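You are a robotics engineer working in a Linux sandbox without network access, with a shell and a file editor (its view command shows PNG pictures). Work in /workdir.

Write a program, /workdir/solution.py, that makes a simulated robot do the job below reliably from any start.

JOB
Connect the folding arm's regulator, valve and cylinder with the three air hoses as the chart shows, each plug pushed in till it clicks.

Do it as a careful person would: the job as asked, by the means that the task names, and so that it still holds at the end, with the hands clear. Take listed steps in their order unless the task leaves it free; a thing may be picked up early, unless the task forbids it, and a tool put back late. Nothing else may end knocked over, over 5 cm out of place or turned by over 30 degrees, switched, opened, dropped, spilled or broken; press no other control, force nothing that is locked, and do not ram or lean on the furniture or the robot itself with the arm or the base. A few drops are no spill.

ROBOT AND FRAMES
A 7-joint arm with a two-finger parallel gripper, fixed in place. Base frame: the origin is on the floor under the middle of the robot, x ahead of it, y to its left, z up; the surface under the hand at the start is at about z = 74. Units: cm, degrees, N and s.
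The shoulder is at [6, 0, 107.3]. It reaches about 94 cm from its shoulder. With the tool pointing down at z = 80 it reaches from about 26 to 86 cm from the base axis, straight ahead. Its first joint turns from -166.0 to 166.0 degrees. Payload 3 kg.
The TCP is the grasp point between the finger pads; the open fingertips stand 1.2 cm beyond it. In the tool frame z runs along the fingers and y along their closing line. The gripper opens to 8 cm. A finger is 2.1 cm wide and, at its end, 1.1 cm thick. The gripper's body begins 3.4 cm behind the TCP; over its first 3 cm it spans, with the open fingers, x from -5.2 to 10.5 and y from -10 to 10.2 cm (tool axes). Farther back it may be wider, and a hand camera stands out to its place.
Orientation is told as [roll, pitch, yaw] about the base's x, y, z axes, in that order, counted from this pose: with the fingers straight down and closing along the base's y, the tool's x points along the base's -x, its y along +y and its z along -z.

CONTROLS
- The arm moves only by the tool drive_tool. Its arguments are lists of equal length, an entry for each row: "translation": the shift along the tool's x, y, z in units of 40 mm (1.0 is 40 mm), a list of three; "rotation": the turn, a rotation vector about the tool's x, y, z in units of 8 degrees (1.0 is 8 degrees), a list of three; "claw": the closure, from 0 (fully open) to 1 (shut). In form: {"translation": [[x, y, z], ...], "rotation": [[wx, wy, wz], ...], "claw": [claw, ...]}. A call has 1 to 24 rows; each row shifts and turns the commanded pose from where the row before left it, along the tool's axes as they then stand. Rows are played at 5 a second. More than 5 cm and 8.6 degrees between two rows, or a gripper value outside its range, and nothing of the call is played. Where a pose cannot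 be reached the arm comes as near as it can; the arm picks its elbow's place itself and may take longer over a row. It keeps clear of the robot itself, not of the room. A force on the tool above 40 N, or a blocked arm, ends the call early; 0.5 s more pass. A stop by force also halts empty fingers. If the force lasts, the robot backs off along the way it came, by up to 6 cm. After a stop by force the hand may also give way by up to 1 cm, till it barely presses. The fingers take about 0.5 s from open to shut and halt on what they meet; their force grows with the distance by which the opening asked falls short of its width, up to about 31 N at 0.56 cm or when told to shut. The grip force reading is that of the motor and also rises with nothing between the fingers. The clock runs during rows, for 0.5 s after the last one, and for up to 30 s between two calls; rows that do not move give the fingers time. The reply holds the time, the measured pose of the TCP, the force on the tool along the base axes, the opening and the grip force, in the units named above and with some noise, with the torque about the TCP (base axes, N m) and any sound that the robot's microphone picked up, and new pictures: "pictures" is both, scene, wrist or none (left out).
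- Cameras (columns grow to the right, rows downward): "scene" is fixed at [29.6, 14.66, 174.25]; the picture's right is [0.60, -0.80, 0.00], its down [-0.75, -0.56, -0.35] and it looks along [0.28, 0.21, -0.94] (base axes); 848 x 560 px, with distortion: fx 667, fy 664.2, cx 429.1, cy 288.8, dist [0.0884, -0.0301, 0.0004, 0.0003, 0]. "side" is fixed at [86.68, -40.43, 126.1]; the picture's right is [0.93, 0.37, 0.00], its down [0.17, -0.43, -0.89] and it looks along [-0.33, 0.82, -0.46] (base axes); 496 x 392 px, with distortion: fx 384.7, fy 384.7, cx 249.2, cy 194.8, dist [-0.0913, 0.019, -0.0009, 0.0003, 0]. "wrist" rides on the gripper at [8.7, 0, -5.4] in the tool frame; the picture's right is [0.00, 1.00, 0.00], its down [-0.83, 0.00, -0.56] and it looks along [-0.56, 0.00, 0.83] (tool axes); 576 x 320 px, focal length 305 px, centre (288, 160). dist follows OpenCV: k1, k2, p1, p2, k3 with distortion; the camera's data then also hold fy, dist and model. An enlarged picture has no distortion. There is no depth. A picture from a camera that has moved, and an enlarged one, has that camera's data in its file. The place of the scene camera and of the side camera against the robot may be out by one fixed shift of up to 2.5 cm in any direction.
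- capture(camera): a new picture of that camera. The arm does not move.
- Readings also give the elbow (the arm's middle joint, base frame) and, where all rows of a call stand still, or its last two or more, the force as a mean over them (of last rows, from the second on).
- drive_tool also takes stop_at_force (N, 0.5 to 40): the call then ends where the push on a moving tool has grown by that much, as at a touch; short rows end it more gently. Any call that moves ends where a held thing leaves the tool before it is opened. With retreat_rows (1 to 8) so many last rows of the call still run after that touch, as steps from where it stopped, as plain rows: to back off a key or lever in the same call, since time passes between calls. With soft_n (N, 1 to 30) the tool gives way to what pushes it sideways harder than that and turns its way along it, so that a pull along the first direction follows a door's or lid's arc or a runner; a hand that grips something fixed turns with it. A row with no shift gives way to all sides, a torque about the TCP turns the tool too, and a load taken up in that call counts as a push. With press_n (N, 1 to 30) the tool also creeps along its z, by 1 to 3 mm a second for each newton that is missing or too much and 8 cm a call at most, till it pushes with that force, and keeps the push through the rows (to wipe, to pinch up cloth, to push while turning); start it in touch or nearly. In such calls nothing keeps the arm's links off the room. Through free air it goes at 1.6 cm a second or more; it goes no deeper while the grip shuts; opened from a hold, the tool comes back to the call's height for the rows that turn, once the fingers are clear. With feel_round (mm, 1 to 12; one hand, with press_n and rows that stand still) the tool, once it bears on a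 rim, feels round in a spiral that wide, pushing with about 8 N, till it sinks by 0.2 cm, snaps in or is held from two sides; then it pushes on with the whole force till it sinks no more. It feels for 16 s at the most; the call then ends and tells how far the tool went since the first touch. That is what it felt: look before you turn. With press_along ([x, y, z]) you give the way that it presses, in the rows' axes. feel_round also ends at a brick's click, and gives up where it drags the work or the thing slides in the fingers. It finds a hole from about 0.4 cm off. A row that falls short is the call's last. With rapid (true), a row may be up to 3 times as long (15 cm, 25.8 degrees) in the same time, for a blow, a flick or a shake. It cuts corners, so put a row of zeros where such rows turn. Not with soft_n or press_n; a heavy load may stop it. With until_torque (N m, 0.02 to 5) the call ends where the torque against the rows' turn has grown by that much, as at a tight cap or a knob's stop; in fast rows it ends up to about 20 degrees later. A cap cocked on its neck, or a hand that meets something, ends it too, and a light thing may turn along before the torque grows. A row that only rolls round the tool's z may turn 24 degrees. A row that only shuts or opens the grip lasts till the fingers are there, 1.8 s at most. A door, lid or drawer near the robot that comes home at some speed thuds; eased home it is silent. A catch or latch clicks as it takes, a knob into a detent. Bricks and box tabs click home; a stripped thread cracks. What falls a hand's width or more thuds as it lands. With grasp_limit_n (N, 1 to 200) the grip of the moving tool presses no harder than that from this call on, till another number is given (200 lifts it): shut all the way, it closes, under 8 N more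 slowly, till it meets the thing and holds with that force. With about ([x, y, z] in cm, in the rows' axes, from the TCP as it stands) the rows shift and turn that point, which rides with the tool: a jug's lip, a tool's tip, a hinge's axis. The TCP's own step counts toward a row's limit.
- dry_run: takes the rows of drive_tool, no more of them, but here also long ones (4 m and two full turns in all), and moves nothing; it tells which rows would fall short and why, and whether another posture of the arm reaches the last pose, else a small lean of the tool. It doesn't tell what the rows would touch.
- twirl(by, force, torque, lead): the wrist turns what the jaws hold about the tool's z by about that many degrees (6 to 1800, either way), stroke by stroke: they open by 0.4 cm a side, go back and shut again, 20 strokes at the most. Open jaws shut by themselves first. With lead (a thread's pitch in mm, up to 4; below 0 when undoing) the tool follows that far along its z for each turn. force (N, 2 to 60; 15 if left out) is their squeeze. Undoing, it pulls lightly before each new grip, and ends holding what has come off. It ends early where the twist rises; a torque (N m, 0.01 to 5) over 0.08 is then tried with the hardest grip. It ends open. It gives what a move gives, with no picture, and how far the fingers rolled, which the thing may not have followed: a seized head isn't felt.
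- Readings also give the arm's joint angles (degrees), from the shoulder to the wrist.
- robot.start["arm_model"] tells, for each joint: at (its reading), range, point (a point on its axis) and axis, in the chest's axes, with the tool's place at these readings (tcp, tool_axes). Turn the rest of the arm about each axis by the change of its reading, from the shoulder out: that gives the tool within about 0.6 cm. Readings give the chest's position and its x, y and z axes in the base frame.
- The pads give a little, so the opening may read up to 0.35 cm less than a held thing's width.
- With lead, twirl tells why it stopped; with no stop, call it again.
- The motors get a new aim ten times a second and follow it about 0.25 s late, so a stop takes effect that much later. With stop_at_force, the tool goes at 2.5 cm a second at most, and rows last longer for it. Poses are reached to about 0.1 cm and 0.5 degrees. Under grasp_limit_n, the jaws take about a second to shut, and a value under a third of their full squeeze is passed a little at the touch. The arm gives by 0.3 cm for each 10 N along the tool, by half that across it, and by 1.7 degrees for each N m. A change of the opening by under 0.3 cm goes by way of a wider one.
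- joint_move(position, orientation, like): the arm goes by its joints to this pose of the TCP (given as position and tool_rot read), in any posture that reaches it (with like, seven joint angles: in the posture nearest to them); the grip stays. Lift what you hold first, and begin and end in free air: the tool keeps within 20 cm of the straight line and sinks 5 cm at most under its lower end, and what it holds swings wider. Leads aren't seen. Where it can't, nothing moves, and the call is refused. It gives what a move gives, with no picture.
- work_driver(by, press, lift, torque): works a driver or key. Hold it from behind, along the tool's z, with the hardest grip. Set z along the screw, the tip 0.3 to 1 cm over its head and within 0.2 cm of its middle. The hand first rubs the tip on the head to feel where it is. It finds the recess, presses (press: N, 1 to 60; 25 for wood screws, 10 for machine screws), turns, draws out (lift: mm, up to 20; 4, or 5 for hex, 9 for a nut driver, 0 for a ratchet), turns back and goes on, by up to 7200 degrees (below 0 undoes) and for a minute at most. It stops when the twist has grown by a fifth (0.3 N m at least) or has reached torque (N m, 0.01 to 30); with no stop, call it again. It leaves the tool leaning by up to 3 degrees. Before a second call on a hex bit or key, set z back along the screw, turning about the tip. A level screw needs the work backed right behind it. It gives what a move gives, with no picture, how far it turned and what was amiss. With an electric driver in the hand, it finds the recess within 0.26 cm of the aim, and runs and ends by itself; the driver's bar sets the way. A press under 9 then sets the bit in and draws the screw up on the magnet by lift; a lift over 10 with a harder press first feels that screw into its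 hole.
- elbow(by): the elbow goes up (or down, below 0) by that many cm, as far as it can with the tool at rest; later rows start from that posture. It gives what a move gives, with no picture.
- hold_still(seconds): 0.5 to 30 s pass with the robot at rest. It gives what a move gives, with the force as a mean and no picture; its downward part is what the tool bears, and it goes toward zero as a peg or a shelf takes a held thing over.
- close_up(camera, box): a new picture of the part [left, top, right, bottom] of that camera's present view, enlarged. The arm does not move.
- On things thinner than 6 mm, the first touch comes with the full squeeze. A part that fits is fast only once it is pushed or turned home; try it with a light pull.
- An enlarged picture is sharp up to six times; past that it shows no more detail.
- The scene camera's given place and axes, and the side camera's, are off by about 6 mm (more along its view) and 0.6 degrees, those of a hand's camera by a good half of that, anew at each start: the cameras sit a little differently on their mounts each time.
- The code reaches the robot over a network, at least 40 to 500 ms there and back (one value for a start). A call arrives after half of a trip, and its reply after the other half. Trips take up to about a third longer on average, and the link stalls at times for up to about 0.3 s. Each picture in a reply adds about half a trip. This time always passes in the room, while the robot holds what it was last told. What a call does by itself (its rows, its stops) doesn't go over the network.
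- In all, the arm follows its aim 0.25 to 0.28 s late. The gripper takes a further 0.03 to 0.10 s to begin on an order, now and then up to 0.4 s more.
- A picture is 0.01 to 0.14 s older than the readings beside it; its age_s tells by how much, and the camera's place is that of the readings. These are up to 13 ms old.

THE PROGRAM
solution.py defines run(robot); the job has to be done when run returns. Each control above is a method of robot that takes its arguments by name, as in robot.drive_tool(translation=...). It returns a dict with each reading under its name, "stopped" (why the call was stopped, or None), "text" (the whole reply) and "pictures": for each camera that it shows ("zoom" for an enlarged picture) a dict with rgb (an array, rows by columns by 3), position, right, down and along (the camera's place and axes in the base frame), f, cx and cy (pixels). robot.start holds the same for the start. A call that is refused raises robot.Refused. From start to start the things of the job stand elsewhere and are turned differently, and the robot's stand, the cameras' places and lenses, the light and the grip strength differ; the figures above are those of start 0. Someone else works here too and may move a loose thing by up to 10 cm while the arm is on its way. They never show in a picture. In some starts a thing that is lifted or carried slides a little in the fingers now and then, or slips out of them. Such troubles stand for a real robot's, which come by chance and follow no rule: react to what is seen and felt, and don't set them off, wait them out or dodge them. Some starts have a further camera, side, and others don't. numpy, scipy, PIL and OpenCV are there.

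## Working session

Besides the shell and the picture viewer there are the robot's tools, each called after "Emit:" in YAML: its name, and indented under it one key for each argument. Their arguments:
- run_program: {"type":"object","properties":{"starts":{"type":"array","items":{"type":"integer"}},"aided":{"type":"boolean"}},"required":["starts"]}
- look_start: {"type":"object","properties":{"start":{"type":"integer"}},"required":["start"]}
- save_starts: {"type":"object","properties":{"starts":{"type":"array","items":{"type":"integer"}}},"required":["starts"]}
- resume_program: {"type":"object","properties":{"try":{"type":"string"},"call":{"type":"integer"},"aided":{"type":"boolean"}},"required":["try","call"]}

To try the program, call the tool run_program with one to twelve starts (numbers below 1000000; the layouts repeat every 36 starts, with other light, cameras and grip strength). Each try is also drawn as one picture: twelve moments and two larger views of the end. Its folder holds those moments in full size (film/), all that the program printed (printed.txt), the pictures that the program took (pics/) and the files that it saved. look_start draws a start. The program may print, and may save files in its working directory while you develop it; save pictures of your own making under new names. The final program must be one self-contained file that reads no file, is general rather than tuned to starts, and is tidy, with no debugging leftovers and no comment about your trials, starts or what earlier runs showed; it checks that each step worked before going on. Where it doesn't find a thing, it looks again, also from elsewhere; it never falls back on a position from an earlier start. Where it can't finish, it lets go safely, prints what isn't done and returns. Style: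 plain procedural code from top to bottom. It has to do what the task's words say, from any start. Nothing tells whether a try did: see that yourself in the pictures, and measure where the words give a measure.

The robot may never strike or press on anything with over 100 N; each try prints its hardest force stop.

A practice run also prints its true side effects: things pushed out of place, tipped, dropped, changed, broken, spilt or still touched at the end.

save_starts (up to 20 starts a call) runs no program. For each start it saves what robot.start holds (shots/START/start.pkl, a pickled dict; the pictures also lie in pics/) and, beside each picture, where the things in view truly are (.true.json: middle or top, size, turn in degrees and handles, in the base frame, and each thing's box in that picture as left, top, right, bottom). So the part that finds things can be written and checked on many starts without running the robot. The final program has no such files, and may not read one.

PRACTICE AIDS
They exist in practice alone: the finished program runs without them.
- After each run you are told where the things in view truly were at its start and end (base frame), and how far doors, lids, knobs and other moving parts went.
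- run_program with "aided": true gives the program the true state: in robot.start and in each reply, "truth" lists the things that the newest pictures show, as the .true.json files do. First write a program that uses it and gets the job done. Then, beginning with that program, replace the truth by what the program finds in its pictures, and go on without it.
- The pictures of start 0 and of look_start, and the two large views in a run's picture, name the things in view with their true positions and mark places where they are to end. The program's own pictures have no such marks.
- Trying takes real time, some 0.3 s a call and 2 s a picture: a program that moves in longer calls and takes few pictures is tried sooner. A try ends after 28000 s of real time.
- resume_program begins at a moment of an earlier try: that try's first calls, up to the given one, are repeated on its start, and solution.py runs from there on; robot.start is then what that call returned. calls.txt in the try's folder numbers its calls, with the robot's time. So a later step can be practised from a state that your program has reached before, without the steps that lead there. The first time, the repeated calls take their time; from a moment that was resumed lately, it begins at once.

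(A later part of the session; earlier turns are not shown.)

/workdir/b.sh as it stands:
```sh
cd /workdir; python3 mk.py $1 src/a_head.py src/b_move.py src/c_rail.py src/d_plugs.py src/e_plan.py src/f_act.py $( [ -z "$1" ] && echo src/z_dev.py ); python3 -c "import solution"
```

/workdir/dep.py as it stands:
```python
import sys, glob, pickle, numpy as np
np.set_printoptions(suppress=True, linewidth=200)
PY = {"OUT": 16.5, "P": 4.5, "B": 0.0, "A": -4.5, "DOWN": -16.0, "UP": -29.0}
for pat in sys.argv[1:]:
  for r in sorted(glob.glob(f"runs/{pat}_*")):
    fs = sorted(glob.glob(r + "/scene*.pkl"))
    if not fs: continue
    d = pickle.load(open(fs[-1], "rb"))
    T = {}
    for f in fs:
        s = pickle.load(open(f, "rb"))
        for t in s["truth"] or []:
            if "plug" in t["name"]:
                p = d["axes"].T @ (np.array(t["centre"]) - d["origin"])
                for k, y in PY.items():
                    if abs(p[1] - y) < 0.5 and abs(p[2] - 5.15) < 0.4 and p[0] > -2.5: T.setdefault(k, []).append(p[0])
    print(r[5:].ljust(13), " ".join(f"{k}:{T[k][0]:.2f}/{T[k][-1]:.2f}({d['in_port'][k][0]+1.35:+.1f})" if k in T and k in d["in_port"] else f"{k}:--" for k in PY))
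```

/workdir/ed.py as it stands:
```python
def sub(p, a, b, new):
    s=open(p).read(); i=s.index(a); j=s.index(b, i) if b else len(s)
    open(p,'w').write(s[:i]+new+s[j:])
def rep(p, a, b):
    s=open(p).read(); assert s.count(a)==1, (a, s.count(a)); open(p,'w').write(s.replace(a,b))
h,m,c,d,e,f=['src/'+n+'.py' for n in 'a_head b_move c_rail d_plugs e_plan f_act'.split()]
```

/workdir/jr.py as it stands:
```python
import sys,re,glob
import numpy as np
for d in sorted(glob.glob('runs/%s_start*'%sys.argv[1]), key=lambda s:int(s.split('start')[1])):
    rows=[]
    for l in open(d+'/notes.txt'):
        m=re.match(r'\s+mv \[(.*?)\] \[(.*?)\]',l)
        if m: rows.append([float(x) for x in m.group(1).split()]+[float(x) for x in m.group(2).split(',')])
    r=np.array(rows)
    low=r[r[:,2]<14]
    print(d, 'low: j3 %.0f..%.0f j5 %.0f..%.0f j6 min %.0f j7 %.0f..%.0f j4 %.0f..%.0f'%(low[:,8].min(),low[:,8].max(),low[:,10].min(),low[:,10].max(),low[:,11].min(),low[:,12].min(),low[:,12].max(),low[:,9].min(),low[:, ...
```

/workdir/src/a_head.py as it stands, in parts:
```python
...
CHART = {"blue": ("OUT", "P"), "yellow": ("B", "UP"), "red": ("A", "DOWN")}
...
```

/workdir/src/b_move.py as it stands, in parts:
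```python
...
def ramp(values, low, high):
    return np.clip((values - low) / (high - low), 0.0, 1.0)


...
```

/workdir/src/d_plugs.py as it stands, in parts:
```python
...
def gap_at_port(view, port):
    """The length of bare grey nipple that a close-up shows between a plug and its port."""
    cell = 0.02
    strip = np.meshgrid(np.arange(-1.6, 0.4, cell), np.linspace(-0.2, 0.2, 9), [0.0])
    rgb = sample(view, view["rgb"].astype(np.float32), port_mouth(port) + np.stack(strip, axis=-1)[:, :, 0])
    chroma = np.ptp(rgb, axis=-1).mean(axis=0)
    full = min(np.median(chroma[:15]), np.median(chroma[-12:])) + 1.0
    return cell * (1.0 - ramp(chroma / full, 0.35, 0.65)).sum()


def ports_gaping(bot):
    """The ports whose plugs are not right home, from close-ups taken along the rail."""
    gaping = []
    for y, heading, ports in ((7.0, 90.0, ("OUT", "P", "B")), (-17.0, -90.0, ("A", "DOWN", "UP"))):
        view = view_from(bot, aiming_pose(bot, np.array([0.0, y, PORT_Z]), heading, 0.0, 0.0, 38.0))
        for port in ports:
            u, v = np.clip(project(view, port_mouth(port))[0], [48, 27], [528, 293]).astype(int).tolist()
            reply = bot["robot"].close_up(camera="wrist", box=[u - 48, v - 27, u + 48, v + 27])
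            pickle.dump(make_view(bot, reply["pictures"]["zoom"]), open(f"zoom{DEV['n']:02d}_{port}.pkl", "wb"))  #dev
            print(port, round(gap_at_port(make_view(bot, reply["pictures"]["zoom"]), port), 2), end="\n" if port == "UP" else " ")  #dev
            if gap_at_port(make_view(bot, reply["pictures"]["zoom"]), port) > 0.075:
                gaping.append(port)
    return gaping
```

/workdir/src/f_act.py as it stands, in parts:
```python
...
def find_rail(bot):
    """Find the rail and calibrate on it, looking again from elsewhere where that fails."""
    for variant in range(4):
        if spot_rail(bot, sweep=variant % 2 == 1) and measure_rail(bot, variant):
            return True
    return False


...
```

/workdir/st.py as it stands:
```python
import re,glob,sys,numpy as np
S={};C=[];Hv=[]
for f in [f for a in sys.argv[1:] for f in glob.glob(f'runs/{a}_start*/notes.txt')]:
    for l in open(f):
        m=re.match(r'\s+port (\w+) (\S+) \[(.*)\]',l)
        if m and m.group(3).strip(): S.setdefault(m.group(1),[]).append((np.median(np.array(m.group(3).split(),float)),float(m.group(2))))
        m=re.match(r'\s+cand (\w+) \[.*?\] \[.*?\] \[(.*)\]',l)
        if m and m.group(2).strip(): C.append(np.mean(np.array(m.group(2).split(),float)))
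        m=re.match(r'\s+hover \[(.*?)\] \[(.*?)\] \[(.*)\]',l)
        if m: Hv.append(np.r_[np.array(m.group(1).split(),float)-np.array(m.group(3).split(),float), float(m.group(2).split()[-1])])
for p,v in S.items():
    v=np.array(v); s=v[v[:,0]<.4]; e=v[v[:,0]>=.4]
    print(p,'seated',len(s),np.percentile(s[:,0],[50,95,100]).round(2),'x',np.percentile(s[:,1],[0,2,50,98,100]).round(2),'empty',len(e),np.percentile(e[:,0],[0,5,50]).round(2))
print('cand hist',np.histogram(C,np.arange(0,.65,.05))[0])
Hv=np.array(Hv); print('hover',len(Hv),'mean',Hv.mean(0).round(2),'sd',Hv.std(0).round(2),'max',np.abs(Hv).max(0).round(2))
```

Emit:
resume_program:
  try: "018_start23"
  call: 153
  aided: true

```text
start 23: the program ran to its end; ended at 561 s after 86 calls; force stops 0; side effects: none; picture: runs/026_start23/film.png
truly, at the start (base frame, cm): blue air hose middle [26.5, 40.5, 74.4]; blue hose plug middle [23.6, 55.9, 74.7], turned -29.0 degrees; blue hose plug middle [41.0, 46.1, 74.7], turned -29.0 degrees; red air hose middle [60.1, 0.1, 74.4]; red hose plug middle [61.3, 15.7, 74.7], turned -44.0 degrees; red hose plug middle [75.6, 1.7, 74.7], turned -44.0 degrees; yellow air hose middle [39.2, 25.7, 74.4]; yellow hose plug middle [44.9, 40.2, 74.7], turned -61.0 degrees; yellow hose plug middle [54.5, 22.6, 74.7], turned -61.0 degrees
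truly, at the end (base frame, cm): blue air hose middle [36.6, 39.5, 76.7]; blue hose plug middle [40.9, 52.3, 79.2], turned -45.0 degrees; blue hose plug middle [49.4, 43.8, 79.2], turned -45.0 degrees; red air hose middle [51.2, 24.9, 76.8]; red hose plug middle [55.8, 37.4, 79.2], turned -45.0 degrees; red hose plug middle [63.9, 29.3, 79.2], turned -45.0 degrees; yellow air hose middle [55.5, 23.0, 76.9]; yellow hose plug middle [52.6, 40.6, 79.2], turned -45.0 degrees; yellow hose plug middle [73.1, 20.1, 79.2], turned -45.0 degrees; hose chart middle [79.6, 48.4, 87.3], turned -46.0 degrees
DOWN: its plug is pushed home
OUT 0.29 P 0.03 B 0.0 A 0.0 DOWN 0.0 UP 0.0
OUT: its plug is pushed home
OUT 0.05 P 0.03 B 0.0 A 0.0 DOWN 0.0 UP 0.0
[]
```

```bash
cd /workdir; python3 - <<'E'
from ed import *
rep(f, 'sweep=variant % 2 == 1)', 'sweep=variant > 0)')
E
sh b.sh
```

```text
(no output)
```

Emit:
run_program:
  starts: [36,37,38,40,41,42,43,44,45,46,47,48]
  aided: true

```text
start 36: the program ran to its end; ended at 504 s after 208 calls; force stops 0; side effects: none; picture: runs/027_start36/film.png
truly, at the start (base frame, cm): blue air hose middle [25.8, 45.5, 74.3]; blue hose plug middle [30.0, 60.5, 74.7], turned -55.0 degrees; blue hose plug middle [41.3, 44.0, 74.7], turned -55.0 degrees; red air hose middle [69.5, 11.5, 74.4]; red hose plug middle [74.5, 26.2, 74.7], turned -59.0 degrees; red hose plug middle [84.9, 9.1, 74.7], turned -59.0 degrees; yellow air hose middle [52.8, 25.6, 74.4]; yellow hose plug middle [51.1, 41.1, 74.7], turned -34.0 degrees; yellow hose plug middle [67.7, 30.0, 74.7], turned -34.0 degrees
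truly, at the end (base frame, cm): blue air hose middle [43.7, 46.5, 76.7]; blue hose plug middle [48.0, 59.3, 79.2], turned -45.0 degrees; blue hose plug middle [56.5, 50.8, 79.2], turned -45.0 degrees; red air hose middle [58.2, 32.0, 76.8]; red hose plug middle [62.8, 44.5, 79.2], turned -45.0 degrees; red hose plug middle [71.0, 36.3, 79.2], turned -45.0 degrees; yellow air hose middle [62.6, 30.0, 77.0]; yellow hose plug middle [59.7, 47.6, 79.2], turned -45.0 degrees; yellow hose plug middle [80.2, 27.1, 79.2], turned -45.0 degrees; hose chart middle [88.6, 56.8, 87.3], turned -52.0 degrees
B: its plug is pushed home
A: its plug is pushed home
P: its plug is pushed home
UP: its plug is pushed home
OUT: its plug is pushed home
DOWN: its plug is pushed home
OUT 0.05 P 0.04 B 0.0 A 0.0 DOWN 0.0 UP 0.0
All six plugs have clicked and sit in their ports.

start 37: the program ran to its end; ended at 649 s after 274 calls; force stops 0; side effects: none; picture: runs/027_start37/film.png
truly, at the start (base frame, cm): blue air hose middle [31.1, 30.2, 74.6]; blue hose plug middle [37.4, 44.2, 74.7], turned -64.0 degrees; blue hose plug middle [46.3, 26.8, 74.8], turned -64.0 degrees; red air hose middle [59.0, -1.2, 74.3]; red hose plug middle [61.4, 14.2, 74.7], turned -49.0 degrees; red hose plug middle [74.6, -0.8, 74.7], turned -49.0 degrees; yellow air hose middle [43.1, 23.8, 74.4]; yellow hose plug middle [46.9, 39.3, 74.7], turned -52.0 degrees; yellow hose plug middle [58.4, 22.8, 74.7], turned -54.0 degrees
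truly, at the end (base frame, cm): blue air hose middle [40.2, 35.9, 76.7]; blue hose plug middle [44.5, 48.7, 79.2], turned -45.0 degrees; blue hose plug middle [53.0, 40.2, 79.2], turned -45.0 degrees; red air hose middle [54.8, 21.3, 76.8]; red hose plug middle [59.3, 33.9, 79.2], turned -45.0 degrees; red hose plug middle [67.5, 25.7, 79.2], turned -45.0 degrees; yellow air hose middle [59.1, 19.5, 76.9]; yellow hose plug middle [56.2, 37.0, 79.2], turned -45.0 degrees; yellow hose plug middle [76.6, 16.5, 79.2], turned -45.0 degrees; hose chart middle [80.4, 43.8, 87.3], turned -46.0 degrees
   drag [-6.3  8.1  1.5 -5.5  5.   0. ] [-9.   0.6  1.5 -5.5  5.   0. ] 2.4 0.58
B: its plug is drawn into the open
   drag [-16.1  -0.5   1.5 -13.7   5.    0. ] [ -9.    7.    1.5 -13.7   5.    0. ] 2.4 0.93
P: its plug is drawn into the open
B: its plug is pushed home
P: its plug is pushed home
A: its plug is pushed home
   stop: 3: the held thing left the tool; th [-10.1 -15.5   5.8   0.6  20.   -0.2] goal [ -3.7 -29.    6.1   0.   20.    0. ]
UP: the plug slipped out of the fingers
UP: its plug is pushed home
OUT: its plug is pushed home
DOWN: its plug is pushed home
OUT 0.05 P 0.04 B 0.0 A 0.0 DOWN 0.0 UP 0.0
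All six plugs have clicked and sit in their ports.

start 38: the program ran to its end; ended at 570 s after 202 calls; force stops 0; side effects: none; picture: runs/027_start38/film.png
truly, at the start (base frame, cm): blue air hose middle [33.0, 36.0, 74.3]; blue hose plug middle [33.5, 51.6, 74.7], turned -42.0 degrees; blue hose plug middle [48.4, 38.3, 74.7], turned -42.0 degrees; red air hose middle [75.3, 2.4, 74.4]; red hose plug middle [75.3, 18.0, 74.7], turned -40.0 degrees; red hose plug middle [90.7, 5.2, 74.7], turned -40.0 degrees; yellow air hose middle [62.1, 20.4, 74.4]; yellow hose plug middle [59.2, 35.8, 74.7], turned -29.0 degrees; yellow hose plug middle [76.6, 26.0, 74.7], turned -29.0 degrees
truly, at the end (base frame, cm): blue air hose middle [47.3, 43.0, 76.7]; blue hose plug middle [51.6, 55.8, 79.2], turned -45.0 degrees; blue hose plug middle [60.0, 47.3, 79.2], turned -45.0 degrees; red air hose middle [61.9, 28.3, 76.8]; red hose plug middle [66.4, 40.9, 79.2], turned -45.0 degrees; red hose plug middle [74.5, 32.8, 79.2], turned -45.0 degrees; yellow air hose middle [66.2, 26.5, 76.9]; yellow hose plug middle [63.2, 44.1, 79.2], turned -45.0 degrees; yellow hose plug middle [83.7, 23.6, 79.2], turned -45.0 degrees; hose chart middle [98.7, 47.7, 87.3], turned -40.0 degrees
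B: its plug is pushed home
A: its plug is pushed home
P: its plug is pushed home
UP: its plug is pushed home
OUT: its plug is pushed home
DOWN: its plug is pushed home
OUT 0.04 P 0.04 B 0.0 A 0.0 DOWN 0.0 UP 0.0
All six plugs have clicked and sit in their ports.

start 40: the program ran to its end; ended at 486 s after 206 calls; force stops 0; side effects: none; picture: runs/027_start40/film.png
truly, at the start (base frame, cm): blue air hose middle [23.6, 50.3, 74.4]; blue hose plug middle [29.3, 64.8, 74.7], turned -61.0 degrees; blue hose plug middle [38.9, 47.3, 74.7], turned -61.0 degrees; red air hose middle [42.4, 14.4, 73.7]; red hose plug middle [50.1, 27.9, 74.7], turned -69.0 degrees; red hose plug middle [57.0, 9.1, 74.8], turned -70.0 degrees; yellow air hose middle [48.9, 23.4, 74.5]; yellow hose plug middle [44.3, 38.4, 74.7], turned -22.0 degrees; yellow hose plug middle [62.7, 30.6, 74.7], turned -23.0 degrees
truly, at the end (base frame, cm): blue air hose middle [36.6, 46.5, 76.7]; blue hose plug middle [40.9, 59.3, 79.2], turned -46.0 degrees; blue hose plug middle [49.4, 50.8, 79.2], turned -45.0 degrees; red air hose middle [51.2, 32.0, 76.7]; red hose plug middle [55.8, 44.5, 79.2], turned -46.0 degrees; red hose plug middle [63.9, 36.3, 79.2], turned -45.0 degrees; yellow air hose middle [55.5, 30.0, 77.3]; yellow hose plug middle [52.6, 47.6, 79.2], turned -45.0 degrees; yellow hose plug middle [73.1, 27.2, 79.2], turned -46.0 degrees; hose chart middle [84.7, 53.1, 87.3], turned -42.0 degrees
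B: its plug is pushed home
   feel [ 0.03 -0.09  0.08  0.08 -0.6   0.3 ] snap it sank and bears agai
P: its plug is pushed home
A: its plug is pushed home
UP: its plug is pushed home
OUT: its plug is pushed home
DOWN: its plug is pushed home
OUT 0.04 P 0.03 B 0.0 A 0.0 DOWN 0.0 UP 0.0
All six plugs have clicked and sit in their ports.

start 41: the program ran to its end; ended at 527 s after 203 calls; force stops 0; side effects: none; picture: runs/027_start41/film.png
truly, at the start (base frame, cm): blue air hose middle [26.6, 57.5, 74.4]; blue hose plug middle [34.1, 71.2, 74.7], turned -68.0 degrees; blue hose plug middle [41.5, 52.6, 74.7], turned -68.0 degrees; red air hose middle [68.3, 3.4, 74.4]; red hose plug middle [61.6, 17.4, 74.7], turned -14.0 degrees; red hose plug middle [81.0, 12.5, 74.7], turned -14.0 degrees; yellow air hose middle [45.4, 25.6, 74.4]; yellow hose plug middle [43.5, 41.1, 74.7], turned -33.0 degrees; yellow hose plug middle [60.3, 30.2, 74.7], turned -33.0 degrees
truly, at the end (base frame, cm): blue air hose middle [40.2, 43.0, 76.7]; blue hose plug middle [44.5, 55.8, 79.2], turned -45.0 degrees; blue hose plug middle [53.0, 47.3, 79.2], turned -45.0 degrees; red air hose middle [54.8, 28.4, 76.8]; red hose plug middle [59.3, 40.9, 79.2], turned -45.0 degrees; red hose plug middle [67.5, 32.8, 79.2], turned -45.0 degrees; yellow air hose middle [59.0, 26.6, 76.9]; yellow hose plug middle [56.2, 44.1, 79.2], turned -45.0 degrees; yellow hose plug middle [76.6, 23.6, 79.1], turned -46.0 degrees; hose chart middle [82.3, 52.9, 87.3], turned -43.0 degrees
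B: its plug is pushed home
P: its plug is pushed home
A: its plug is pushed home
UP: its plug is pushed home
OUT: its plug is pushed home
DOWN: its plug is pushed home
OUT 0.04 P 0.03 B 0.0 A 0.0 DOWN 0.0 UP 0.0
All six plugs have clicked and sit in their ports.

start 42: the program ran to its end; ended at 500 s after 208 calls; force stops 0; side effects: none; picture: runs/027_start42/film.png
truly, at the start (base frame, cm): blue air hose middle [27.6, 43.3, 74.3]; blue hose plug middle [31.5, 58.4, 74.7], turned -54.0 degrees; blue hose plug middle [43.2, 42.2, 74.7], turned -54.0 degrees; red air hose middle [57.0, 12.7, 74.5]; red hose plug middle [60.2, 28.1, 74.8], turned -50.0 degrees; red hose plug middle [72.4, 12.5, 74.7], turned -51.0 degrees; yellow air hose middle [51.8, 26.2, 74.4]; yellow hose plug middle [54.4, 41.6, 74.7], turned -50.0 degrees; yellow hose plug middle [67.4, 26.4, 74.7], turned -50.0 degrees
truly, at the end (base frame, cm): blue air hose middle [43.7, 46.5, 76.7]; blue hose plug middle [48.0, 59.3, 79.2], turned -45.0 degrees; blue hose plug middle [56.5, 50.8, 79.2], turned -45.0 degrees; red air hose middle [58.3, 31.9, 76.8]; red hose plug middle [62.9, 44.5, 79.2], turned -45.0 degrees; red hose plug middle [71.0, 36.3, 79.2], turned -45.0 degrees; yellow air hose middle [62.6, 30.1, 77.0]; yellow hose plug middle [59.7, 47.6, 79.2], turned -45.0 degrees; yellow hose plug middle [80.2, 27.1, 79.2], turned -45.0 degrees; hose chart middle [85.1, 58.8, 87.3], turned -53.0 degrees
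B: its plug is pushed home
P: its plug is pushed home
A: its plug is pushed home
UP: its plug is pushed home
OUT: its plug is pushed home
DOWN: its plug is pushed home
OUT 0.05 P 0.04 B 0.0 A 0.0 DOWN 0.0 UP 0.0
All six plugs have clicked and sit in their ports.

start 43: the program ran to its end; ended at 545 s after 242 calls; force stops 0; side effects: none; picture: runs/027_start43/film.png
truly, at the start (base frame, cm): blue air hose middle [27.3, 46.3, 74.4]; blue hose plug middle [25.0, 61.7, 74.7], turned -31.0 degrees; blue hose plug middle [42.1, 51.3, 74.7], turned -31.0 degrees; red air hose middle [73.8, 12.8, 74.4]; red hose plug middle [72.9, 28.4, 74.7], turned -37.0 degrees; red hose plug middle [89.0, 16.5, 74.7], turned -37.0 degrees; yellow air hose middle [47.1, 33.4, 74.4]; yellow hose plug middle [54.6, 47.2, 74.7], turned -68.0 degrees; yellow hose plug middle [62.0, 28.6, 74.7], turned -68.0 degrees
truly, at the end (base frame, cm): blue air hose middle [40.1, 50.2, 76.7]; blue hose plug middle [44.4, 62.9, 79.2], turned -46.0 degrees; blue hose plug middle [53.0, 54.4, 79.2], turned -45.0 degrees; red air hose middle [54.8, 35.4, 76.8]; red hose plug middle [59.3, 48.0, 79.2], turned -45.0 degrees; red hose plug middle [67.5, 39.9, 79.2], turned -45.0 degrees; yellow air hose middle [59.0, 33.7, 76.9]; yellow hose plug middle [56.2, 51.2, 79.2], turned -45.0 degrees; yellow hose plug middle [76.6, 30.7, 79.1], turned -46.0 degrees; hose chart middle [85.5, 54.0, 87.3], turned -47.0 degrees
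B: its plug is pushed home
A: its plug is pushed home
P: its plug is pushed home
UP: its plug is pushed home
   feel [-0.01  0.02 -0.01  0.06  0.3  -0.  ] snap it sank and bears agai
OUT: its plug is pushed home
DOWN: its plug is pushed home
OUT 0.13 P 0.04 B 0.0 A 0.0 DOWN 0.0 UP 0.0
OUT: its plug is pushed home
OUT 0.05 P 0.04 B 0.0 A 0.0 DOWN 0.0 UP 0.0
All six plugs have clicked and sit in their ports.

start 44: the program ran to its end; ended at 579 s after 253 calls; force stops 0; side effects: none; picture: runs/027_start44/film.png
truly, at the start (base frame, cm): blue air hose middle [28.7, 29.5, 74.0]; blue hose plug middle [29.1, 44.8, 74.8], turned -41.0 degrees; blue hose plug middle [42.9, 33.2, 74.9], turned -32.0 degrees; red air hose middle [70.8, 2.4, 74.4]; red hose plug middle [63.9, 16.4, 74.7], turned -14.0 degrees; red hose plug middle [83.4, 11.7, 74.7], turned -14.0 degrees; yellow air hose middle [35.7, 36.5, 74.4]; yellow hose plug middle [45.2, 48.8, 74.7], turned -78.0 degrees; yellow hose plug middle [49.6, 29.2, 74.7], turned -79.0 degrees
truly, at the end (base frame, cm): blue air hose middle [43.6, 41.0, 77.9]; blue hose plug middle [44.5, 55.8, 79.2], turned -45.0 degrees; blue hose plug middle [53.0, 47.3, 79.2], turned -44.0 degrees; red air hose middle [54.9, 28.3, 76.6]; red hose plug middle [59.3, 40.9, 79.2], turned -45.0 degrees; red hose plug middle [67.5, 32.8, 79.2], turned -45.0 degrees; yellow air hose middle [58.2, 27.6, 77.7]; yellow hose plug middle [56.1, 44.1, 79.2], turned -45.0 degrees; yellow hose plug middle [76.6, 23.6, 79.2], turned -46.0 degrees; hose chart middle [79.9, 55.8, 87.3], turned -38.0 degrees
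   feel [-0.01 -0.    0.11 -0.68 -1.6   0.  ] snap it sank and bears agai
P: its plug is pushed home
B: its plug is pushed home
A: its plug is pushed home
DOWN: its plug is pushed home
UP: its plug is pushed home
OUT: its plug is pushed home
OUT 0.04 P 0.13 B 0.0 A 0.0 DOWN 0.0 UP 0.0
P: its plug is pushed home
OUT 0.04 P 0.03 B 0.0 A 0.0 DOWN 0.0 UP 0.0
All six plugs have clicked and sit in their ports.

start 45: the program ran to its end; ended at 612 s after 214 calls; force stops 0; side effects: none; picture: runs/027_start45/film.png
truly, at the start (base frame, cm): blue air hose middle [23.4, 52.1, 74.4]; blue hose plug middle [30.3, 66.1, 74.7], turned -66.0 degrees; blue hose plug middle [38.5, 47.8, 74.7], turned -66.0 degrees; red air hose middle [56.1, 1.9, 74.0]; red hose plug middle [60.2, 16.9, 74.8], turned -55.0 degrees; red hose plug middle [71.6, 0.5, 74.8], turned -55.0 degrees; yellow air hose middle [50.3, 20.3, 74.4]; yellow hose plug middle [41.8, 33.4, 74.7], turned -7.0 degrees; yellow hose plug middle [61.7, 31.0, 74.7], turned -7.0 degrees
truly, at the end (base frame, cm): blue air hose middle [40.2, 43.0, 76.7]; blue hose plug middle [44.5, 55.8, 79.2], turned -45.0 degrees; blue hose plug middle [53.0, 47.3, 79.2], turned -45.0 degrees; red air hose middle [54.8, 28.3, 76.8]; red hose plug middle [59.3, 40.9, 79.2], turned -45.0 degrees; red hose plug middle [67.5, 32.8, 79.2], turned -45.0 degrees; yellow air hose middle [59.1, 26.5, 77.0]; yellow hose plug middle [56.2, 44.1, 79.2], turned -45.0 degrees; yellow hose plug middle [76.6, 23.6, 79.2], turned -45.0 degrees; hose chart middle [91.0, 43.5, 87.3], turned -52.0 degrees
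B: its plug is pushed home
P: its plug is pushed home
A: its plug is pushed home
UP: its plug is pushed home
OUT: its plug is pushed home
DOWN: its plug is pushed home
OUT 0.04 P 0.03 B 0.0 A 0.0 DOWN 0.0 UP 0.0
All six plugs have clicked and sit in their ports.

start 46: the program ran to its end; ended at 553 s after 237 calls; force stops 0; side effects: none; picture: runs/027_start46/film.png
truly, at the start (base frame, cm): blue air hose middle [33.5, 48.7, 74.4]; blue hose plug middle [43.9, 60.3, 74.7], turned -81.0 degrees; blue hose plug middle [46.9, 40.5, 74.7], turned -81.0 degrees; red air hose middle [76.1, -3.4, 74.4]; red hose plug middle [74.4, 12.1, 74.7], turned -34.0 degrees; red hose plug middle [91.1, 1.0, 74.7], turned -34.0 degrees; yellow air hose middle [53.7, 15.8, 74.4]; yellow hose plug middle [47.3, 30.0, 74.7], turned -16.0 degrees; yellow hose plug middle [66.5, 24.6, 74.7], turned -16.0 degrees
truly, at the end (base frame, cm): blue air hose middle [47.3, 35.9, 76.7]; blue hose plug middle [51.6, 48.7, 79.2], turned -45.0 degrees; blue hose plug middle [60.0, 40.2, 79.2], turned -45.0 degrees; red air hose middle [61.9, 21.2, 76.8]; red hose plug middle [66.4, 33.8, 79.2], turned -45.0 degrees; red hose plug middle [74.5, 25.7, 79.2], turned -45.0 degrees; yellow air hose middle [66.1, 19.5, 76.8]; yellow hose plug middle [63.2, 37.0, 79.2], turned -44.0 degrees; yellow hose plug middle [83.7, 16.5, 79.1], turned -46.0 degrees; hose chart middle [96.8, 39.5, 87.3], turned -34.0 degrees
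B: its plug is pushed home
A: its plug is pushed home
P: its plug is pushed home
UP: its plug is pushed home
DOWN: its plug is pushed home
   drag [-4.1 27.5  1.5  7.8  5.   0. ] [-12.7  17.5   1.5   7.8   5.    0. ] 1.6 0.71
OUT: its plug is drawn into the open
OUT: its plug is pushed home
OUT 0.04 P 0.03 B 0.0 A 0.0 DOWN 0.0 UP 0.02
All six plugs have clicked and sit in their ports.

start 47: the program ran to its end; ended at 493 s after 204 calls; force stops 0; side effects: none; picture: runs/027_start47/film.png
truly, at the start (base frame, cm): blue air hose middle [23.5, 52.5, 74.4]; blue hose plug middle [33.0, 64.9, 74.7], turned -77.0 degrees; blue hose plug middle [37.4, 45.4, 74.7], turned -77.0 degrees; red air hose middle [64.8, 7.4, 74.4]; red hose plug middle [67.5, 22.7, 74.7], turned -50.0 degrees; red hose plug middle [80.4, 7.4, 74.7], turned -50.0 degrees; yellow air hose middle [44.6, 37.5, 74.4]; yellow hose plug middle [49.9, 52.2, 74.7], turned -60.0 degrees; yellow hose plug middle [60.0, 34.9, 74.7], turned -60.0 degrees
truly, at the end (base frame, cm): blue air hose middle [43.7, 46.5, 76.7]; blue hose plug middle [48.0, 59.3, 79.2], turned -45.0 degrees; blue hose plug middle [56.5, 50.8, 79.2], turned -45.0 degrees; red air hose middle [58.3, 31.9, 76.8]; red hose plug middle [62.9, 44.5, 79.2], turned -45.0 degrees; red hose plug middle [71.0, 36.3, 79.2], turned -45.0 degrees; yellow air hose middle [62.6, 30.1, 77.0]; yellow hose plug middle [59.7, 47.6, 79.2], turned -45.0 degrees; yellow hose plug middle [80.2, 27.1, 79.2], turned -45.0 degrees; hose chart middle [94.8, 51.5, 87.3], turned -43.0 degrees
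B: its plug is pushed home
P: its plug is pushed home
A: its plug is pushed home
UP: its plug is pushed home
OUT: its plug is pushed home
DOWN: its plug is pushed home
OUT 0.06 P 0.04 B 0.0 A 0.0 DOWN 0.0 UP 0.0
All six plugs have clicked and sit in their ports.

start 48: the program ran to its end; ended at 542 s after 226 calls; force stops 0; side effects: none; picture: runs/027_start48/film.png
truly, at the start (base frame, cm): blue air hose middle [55.9, 4.7, 74.3]; blue hose plug middle [60.1, 19.8, 74.7], turned -55.0 degrees; blue hose plug middle [71.5, 3.3, 74.7], turned -55.0 degrees; red air hose middle [54.9, -38.6, 74.3]; red hose plug middle [66.0, -28.1, 74.7], turned -88.0 degrees; red hose plug middle [67.7, -47.5, 74.7], turned -85.0 degrees; yellow air hose middle [62.7, -15.5, 74.4]; yellow hose plug middle [76.0, -8.0, 74.7], turned -100.0 degrees; yellow hose plug middle [73.4, -25.4, 74.7], turned -90.0 degrees
truly, at the end (base frame, cm): blue air hose middle [68.8, 1.9, 76.7]; blue hose plug middle [80.9, 8.0, 79.2], turned -90.0 degrees; blue hose plug middle [80.9, -4.0, 79.1], turned -90.0 degrees; red air hose middle [68.7, -18.7, 77.0]; red hose plug middle [80.9, -13.0, 79.2], turned -90.0 degrees; red hose plug middle [80.9, -24.5, 79.2], turned -89.0 degrees; yellow air hose middle [70.5, -23.0, 76.9]; yellow hose plug middle [80.9, -8.5, 79.2], turned -89.0 degrees; yellow hose plug middle [80.9, -37.5, 79.1], turned -91.0 degrees; hose chart middle [105.6, -30.2, 87.3], turned -95.0 degrees
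   stop: 2: the force on the tool changed by [-2.1 -0.   6.1 -0.4 22.7  0. ] goal [-2.4  0.   6.1  0.  22.2  0. ]
   feel [ 0.1  -0.04  0.1   0.27 -0.4  -0.3 ] snap it sank and bears agai
B: its plug is pushed home
   stop: 4: the held thing left the tool; th [-11.1  11.4   7.7  36.   22.1  -0.1] goal [-3.9  4.5  6.2  0.  22.   0. ]
P: the plug slipped out of the fingers
   feel [ 0.18 -0.03  0.12  0.17 -2.   -0.9 ] snap it sank and bears agai
P: its plug is pushed home
A: its plug is pushed home
UP: its plug is pushed home
OUT: its plug is pushed home
   feel [ 0.12 -0.14  0.34  0.07 -2.    0.8 ] snap it sank and bears agai
DOWN: its plug is pushed home
OUT 0.05 P 0.03 B 0.0 A 0.0 DOWN 0.0 UP 0.0
All six plugs have clicked and sit in their ports.
```

```bash
cd /workdir; python3 - <<'E'
from ed import *
rep(d, '''    return cell * (1.0 - ramp(chroma / full, 0.35, 0.65)).sum()
''', '''    blend = 0.035 if port in CHART["blue"] else 0.0    # blue and brass blur into grey where they meet
    return cell * (1.0 - ramp(chroma / full, 0.35, 0.65)).sum() - blend
''')
rep(d, "port) > 0.075:", "port) > 0.06:")
E
sh b.sh; python3 dep.py 027; python3 jr.py 027; python3 st.py 027
```

```text
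027_start36   OUT:-1.20/-1.20(+0.0) P:-1.17/-1.17(+0.0) B:-1.16/-1.16(+0.0) A:-1.15/-1.15(+0.0) DOWN:-1.13/-1.13(+0.1) UP:-1.10/-1.10(+0.0)
027_start37   OUT:-1.13/-1.13(+0.0) P:-1.12/-1.12(+0.0) B:-1.18/-1.11(+0.0) A:-1.10/-1.10(+0.0) DOWN:-1.09/-1.09(+0.0) UP:-1.15/-1.15(+0.0)
027_start38   OUT:-0.96/-0.96(+0.1) P:-1.04/-1.04(+0.1) B:-1.04/-1.04(+0.0) A:-1.04/-1.04(+0.0) DOWN:-1.05/-1.05(+0.0) UP:-1.06/-1.06(+0.0)
027_start40   OUT:-1.16/-1.16(+0.0) P:-1.15/-1.15(+0.0) B:-1.07/-1.14(+0.0) A:-1.06/-1.06(+0.0) DOWN:-1.12/-1.12(+0.0) UP:-1.03/-1.03(+0.0)
027_start41   OUT:-1.08/-1.08(+0.0) P:-1.06/-1.06(+0.0) B:-1.06/-1.06(-0.1) A:-1.12/-1.12(-0.1) DOWN:-1.04/-1.04(-0.1) UP:-1.09/-1.09(+0.0)
027_start42   OUT:-1.13/-1.13(+0.0) P:-1.13/-1.13(+0.0) B:-1.13/-1.13(+0.0) A:-1.06/-1.06(+0.0) DOWN:-1.13/-1.13(-0.1) UP:-1.13/-1.13(+0.0)
027_start43   OUT:-1.19/-1.12(+0.0) P:-1.03/-1.03(+0.0) B:-1.03/-1.03(+0.0) A:-1.09/-1.09(+0.0) DOWN:-1.01/-1.01(-0.1) UP:-1.00/-1.07(+0.0)
027_start44   OUT:-1.06/-1.06(+0.0) P:-1.20/-1.06(+0.0) B:-1.13/-1.13(+0.0) A:-1.13/-1.13(+0.0) DOWN:-1.05/-1.05(+0.0) UP:-1.12/-1.12(+0.0)
027_start45   OUT:-1.00/-1.00(+0.0) P:-1.00/-1.00(+0.0) B:-1.07/-1.00(+0.0) A:-1.07/-1.07(+0.0) DOWN:-1.00/-1.00(+0.0) UP:-1.08/-1.08(+0.0)
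027_start46   OUT:-1.07/-1.07(+0.0) P:-1.13/-1.13(+0.1) B:-1.13/-1.13(+0.0) A:-1.13/-1.13(+0.0) DOWN:-1.12/-1.12(+0.0) UP:-1.11/-1.11(+0.0)
027_start47   OUT:-1.09/-1.09(+0.0) P:-1.09/-1.09(+0.0) B:-1.08/-1.08(+0.0) A:-1.01/-1.01(+0.0) DOWN:-1.08/-1.08(+0.0) UP:-1.08/-1.08(+0.0)
027_start48   OUT:-1.06/-1.06(+0.0) P:-1.05/-1.05(+0.0) B:-1.04/-1.04(+0.0) A:-1.03/-1.03(+0.0) DOWN:-1.02/-1.02(+0.0) UP:-1.00/-1.00(+0.0)
runs/027_start36 low: j3 -24..14 j5 -16..26 j6 min -12 j7 -32..34 j4 79..139 | all: j3 -53..30 j5 -16..48 j7 -95..83
runs/027_start37 low: j3 -34..24 j5 -44..62 j6 min -22 j7 -82..59 j4 96..146 | all: j3 -77..45 j5 -44..64 j7 -101..80
runs/027_start38 low: j3 -22..34 j5 4..118 j6 min -12 j7 -135..7 j4 68..137 | all: j3 -59..34 j5 -11..118 j7 -135..78
runs/027_start40 low: j3 -28..30 j5 -54..65 j6 min -17 j7 -92..101 j4 100..145 | all: j3 -42..53 j5 -54..65 j7 -92..101
runs/027_start41 low: j3 -18..19 j5 -38..58 j6 min -13 j7 -104..73 j4 91..145 | all: j3 -55..33 j5 -38..58 j7 -104..83
runs/027_start42 low: j3 -27..16 j5 -10..22 j6 min -14 j7 -29..24 j4 80..140 | all: j3 -46..34 j5 -17..36 j7 -95..84
runs/027_start43 low: j3 -20..17 j5 -28..32 j6 min -13 j7 -56..42 j4 86..127 | all: j3 -41..29 j5 -28..36 j7 -91..86
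runs/027_start44 low: j3 -35..42 j5 -36..133 j6 min -24 j7 -146..78 j4 83..150 | all: j3 -103..42 j5 -36..150 j7 -146..83
runs/027_start45 low: j3 -33..19 j5 -58..89 j6 min -10 j7 -128..89 j4 92..146 | all: j3 -62..36 j5 -58..89 j7 -128..89
runs/027_start46 low: j3 -23..20 j5 -40..79 j6 min -22 j7 -117..80 j4 76..143 | all: j3 -56..36 j5 -40..79 j7 -117..80
runs/027_start47 low: j3 -27..19 j5 -65..33 j6 min -8 j7 -40..107 j4 80..135 | all: j3 -54..38 j5 -65..48 j7 -95..107
runs/027_start48 low: j3 -27..14 j5 3..93 j6 min 0 j7 -126..17 j4 57..130 | all: j3 -59..18 j5 -11..93 j7 -126..78
OUT seated 24 [0.16 0.18 0.18] x [-0.1 -0.1  0.   0.1  0.1] empty 67 [0.6 0.6 0.6]
P seated 61 [0.15 0.16 0.17] x [-0.1 -0.1  0.   0.1  0.1] empty 30 [0.59 0.59 0.6 ]
B seated 76 [0.08 0.1  0.11] x [0.1 0.1 0.2 0.2 0.2] empty 15 [0.6  0.6  0.61]
UP seated 38 [0.09 0.14 0.19] x [0.2 0.2 0.2 0.2 0.2] empty 53 [0.56 0.56 0.58]
A seated 56 [0.17 0.21 0.23] x [-0.1 -0.1  0.   0.1  0.1] empty 35 [0.59 0.6  0.6 ]
DOWN seated 18 [0.18 0.19 0.2 ] x [-0.1  -0.1   0.    0.07  0.1 ] empty 73 [0.59 0.6  0.6 ]
cand hist [ 11 239  71   0   0   0   0   0   0   0   0   0]
hover 74 mean [-0.01  0.02  0.03  0.36 -0.54  0.08] sd [0.06 0.06 0.04 0.51 0.74 0.01] max [0.17 0.15 0.11 1.38 2.6  0.12]
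```

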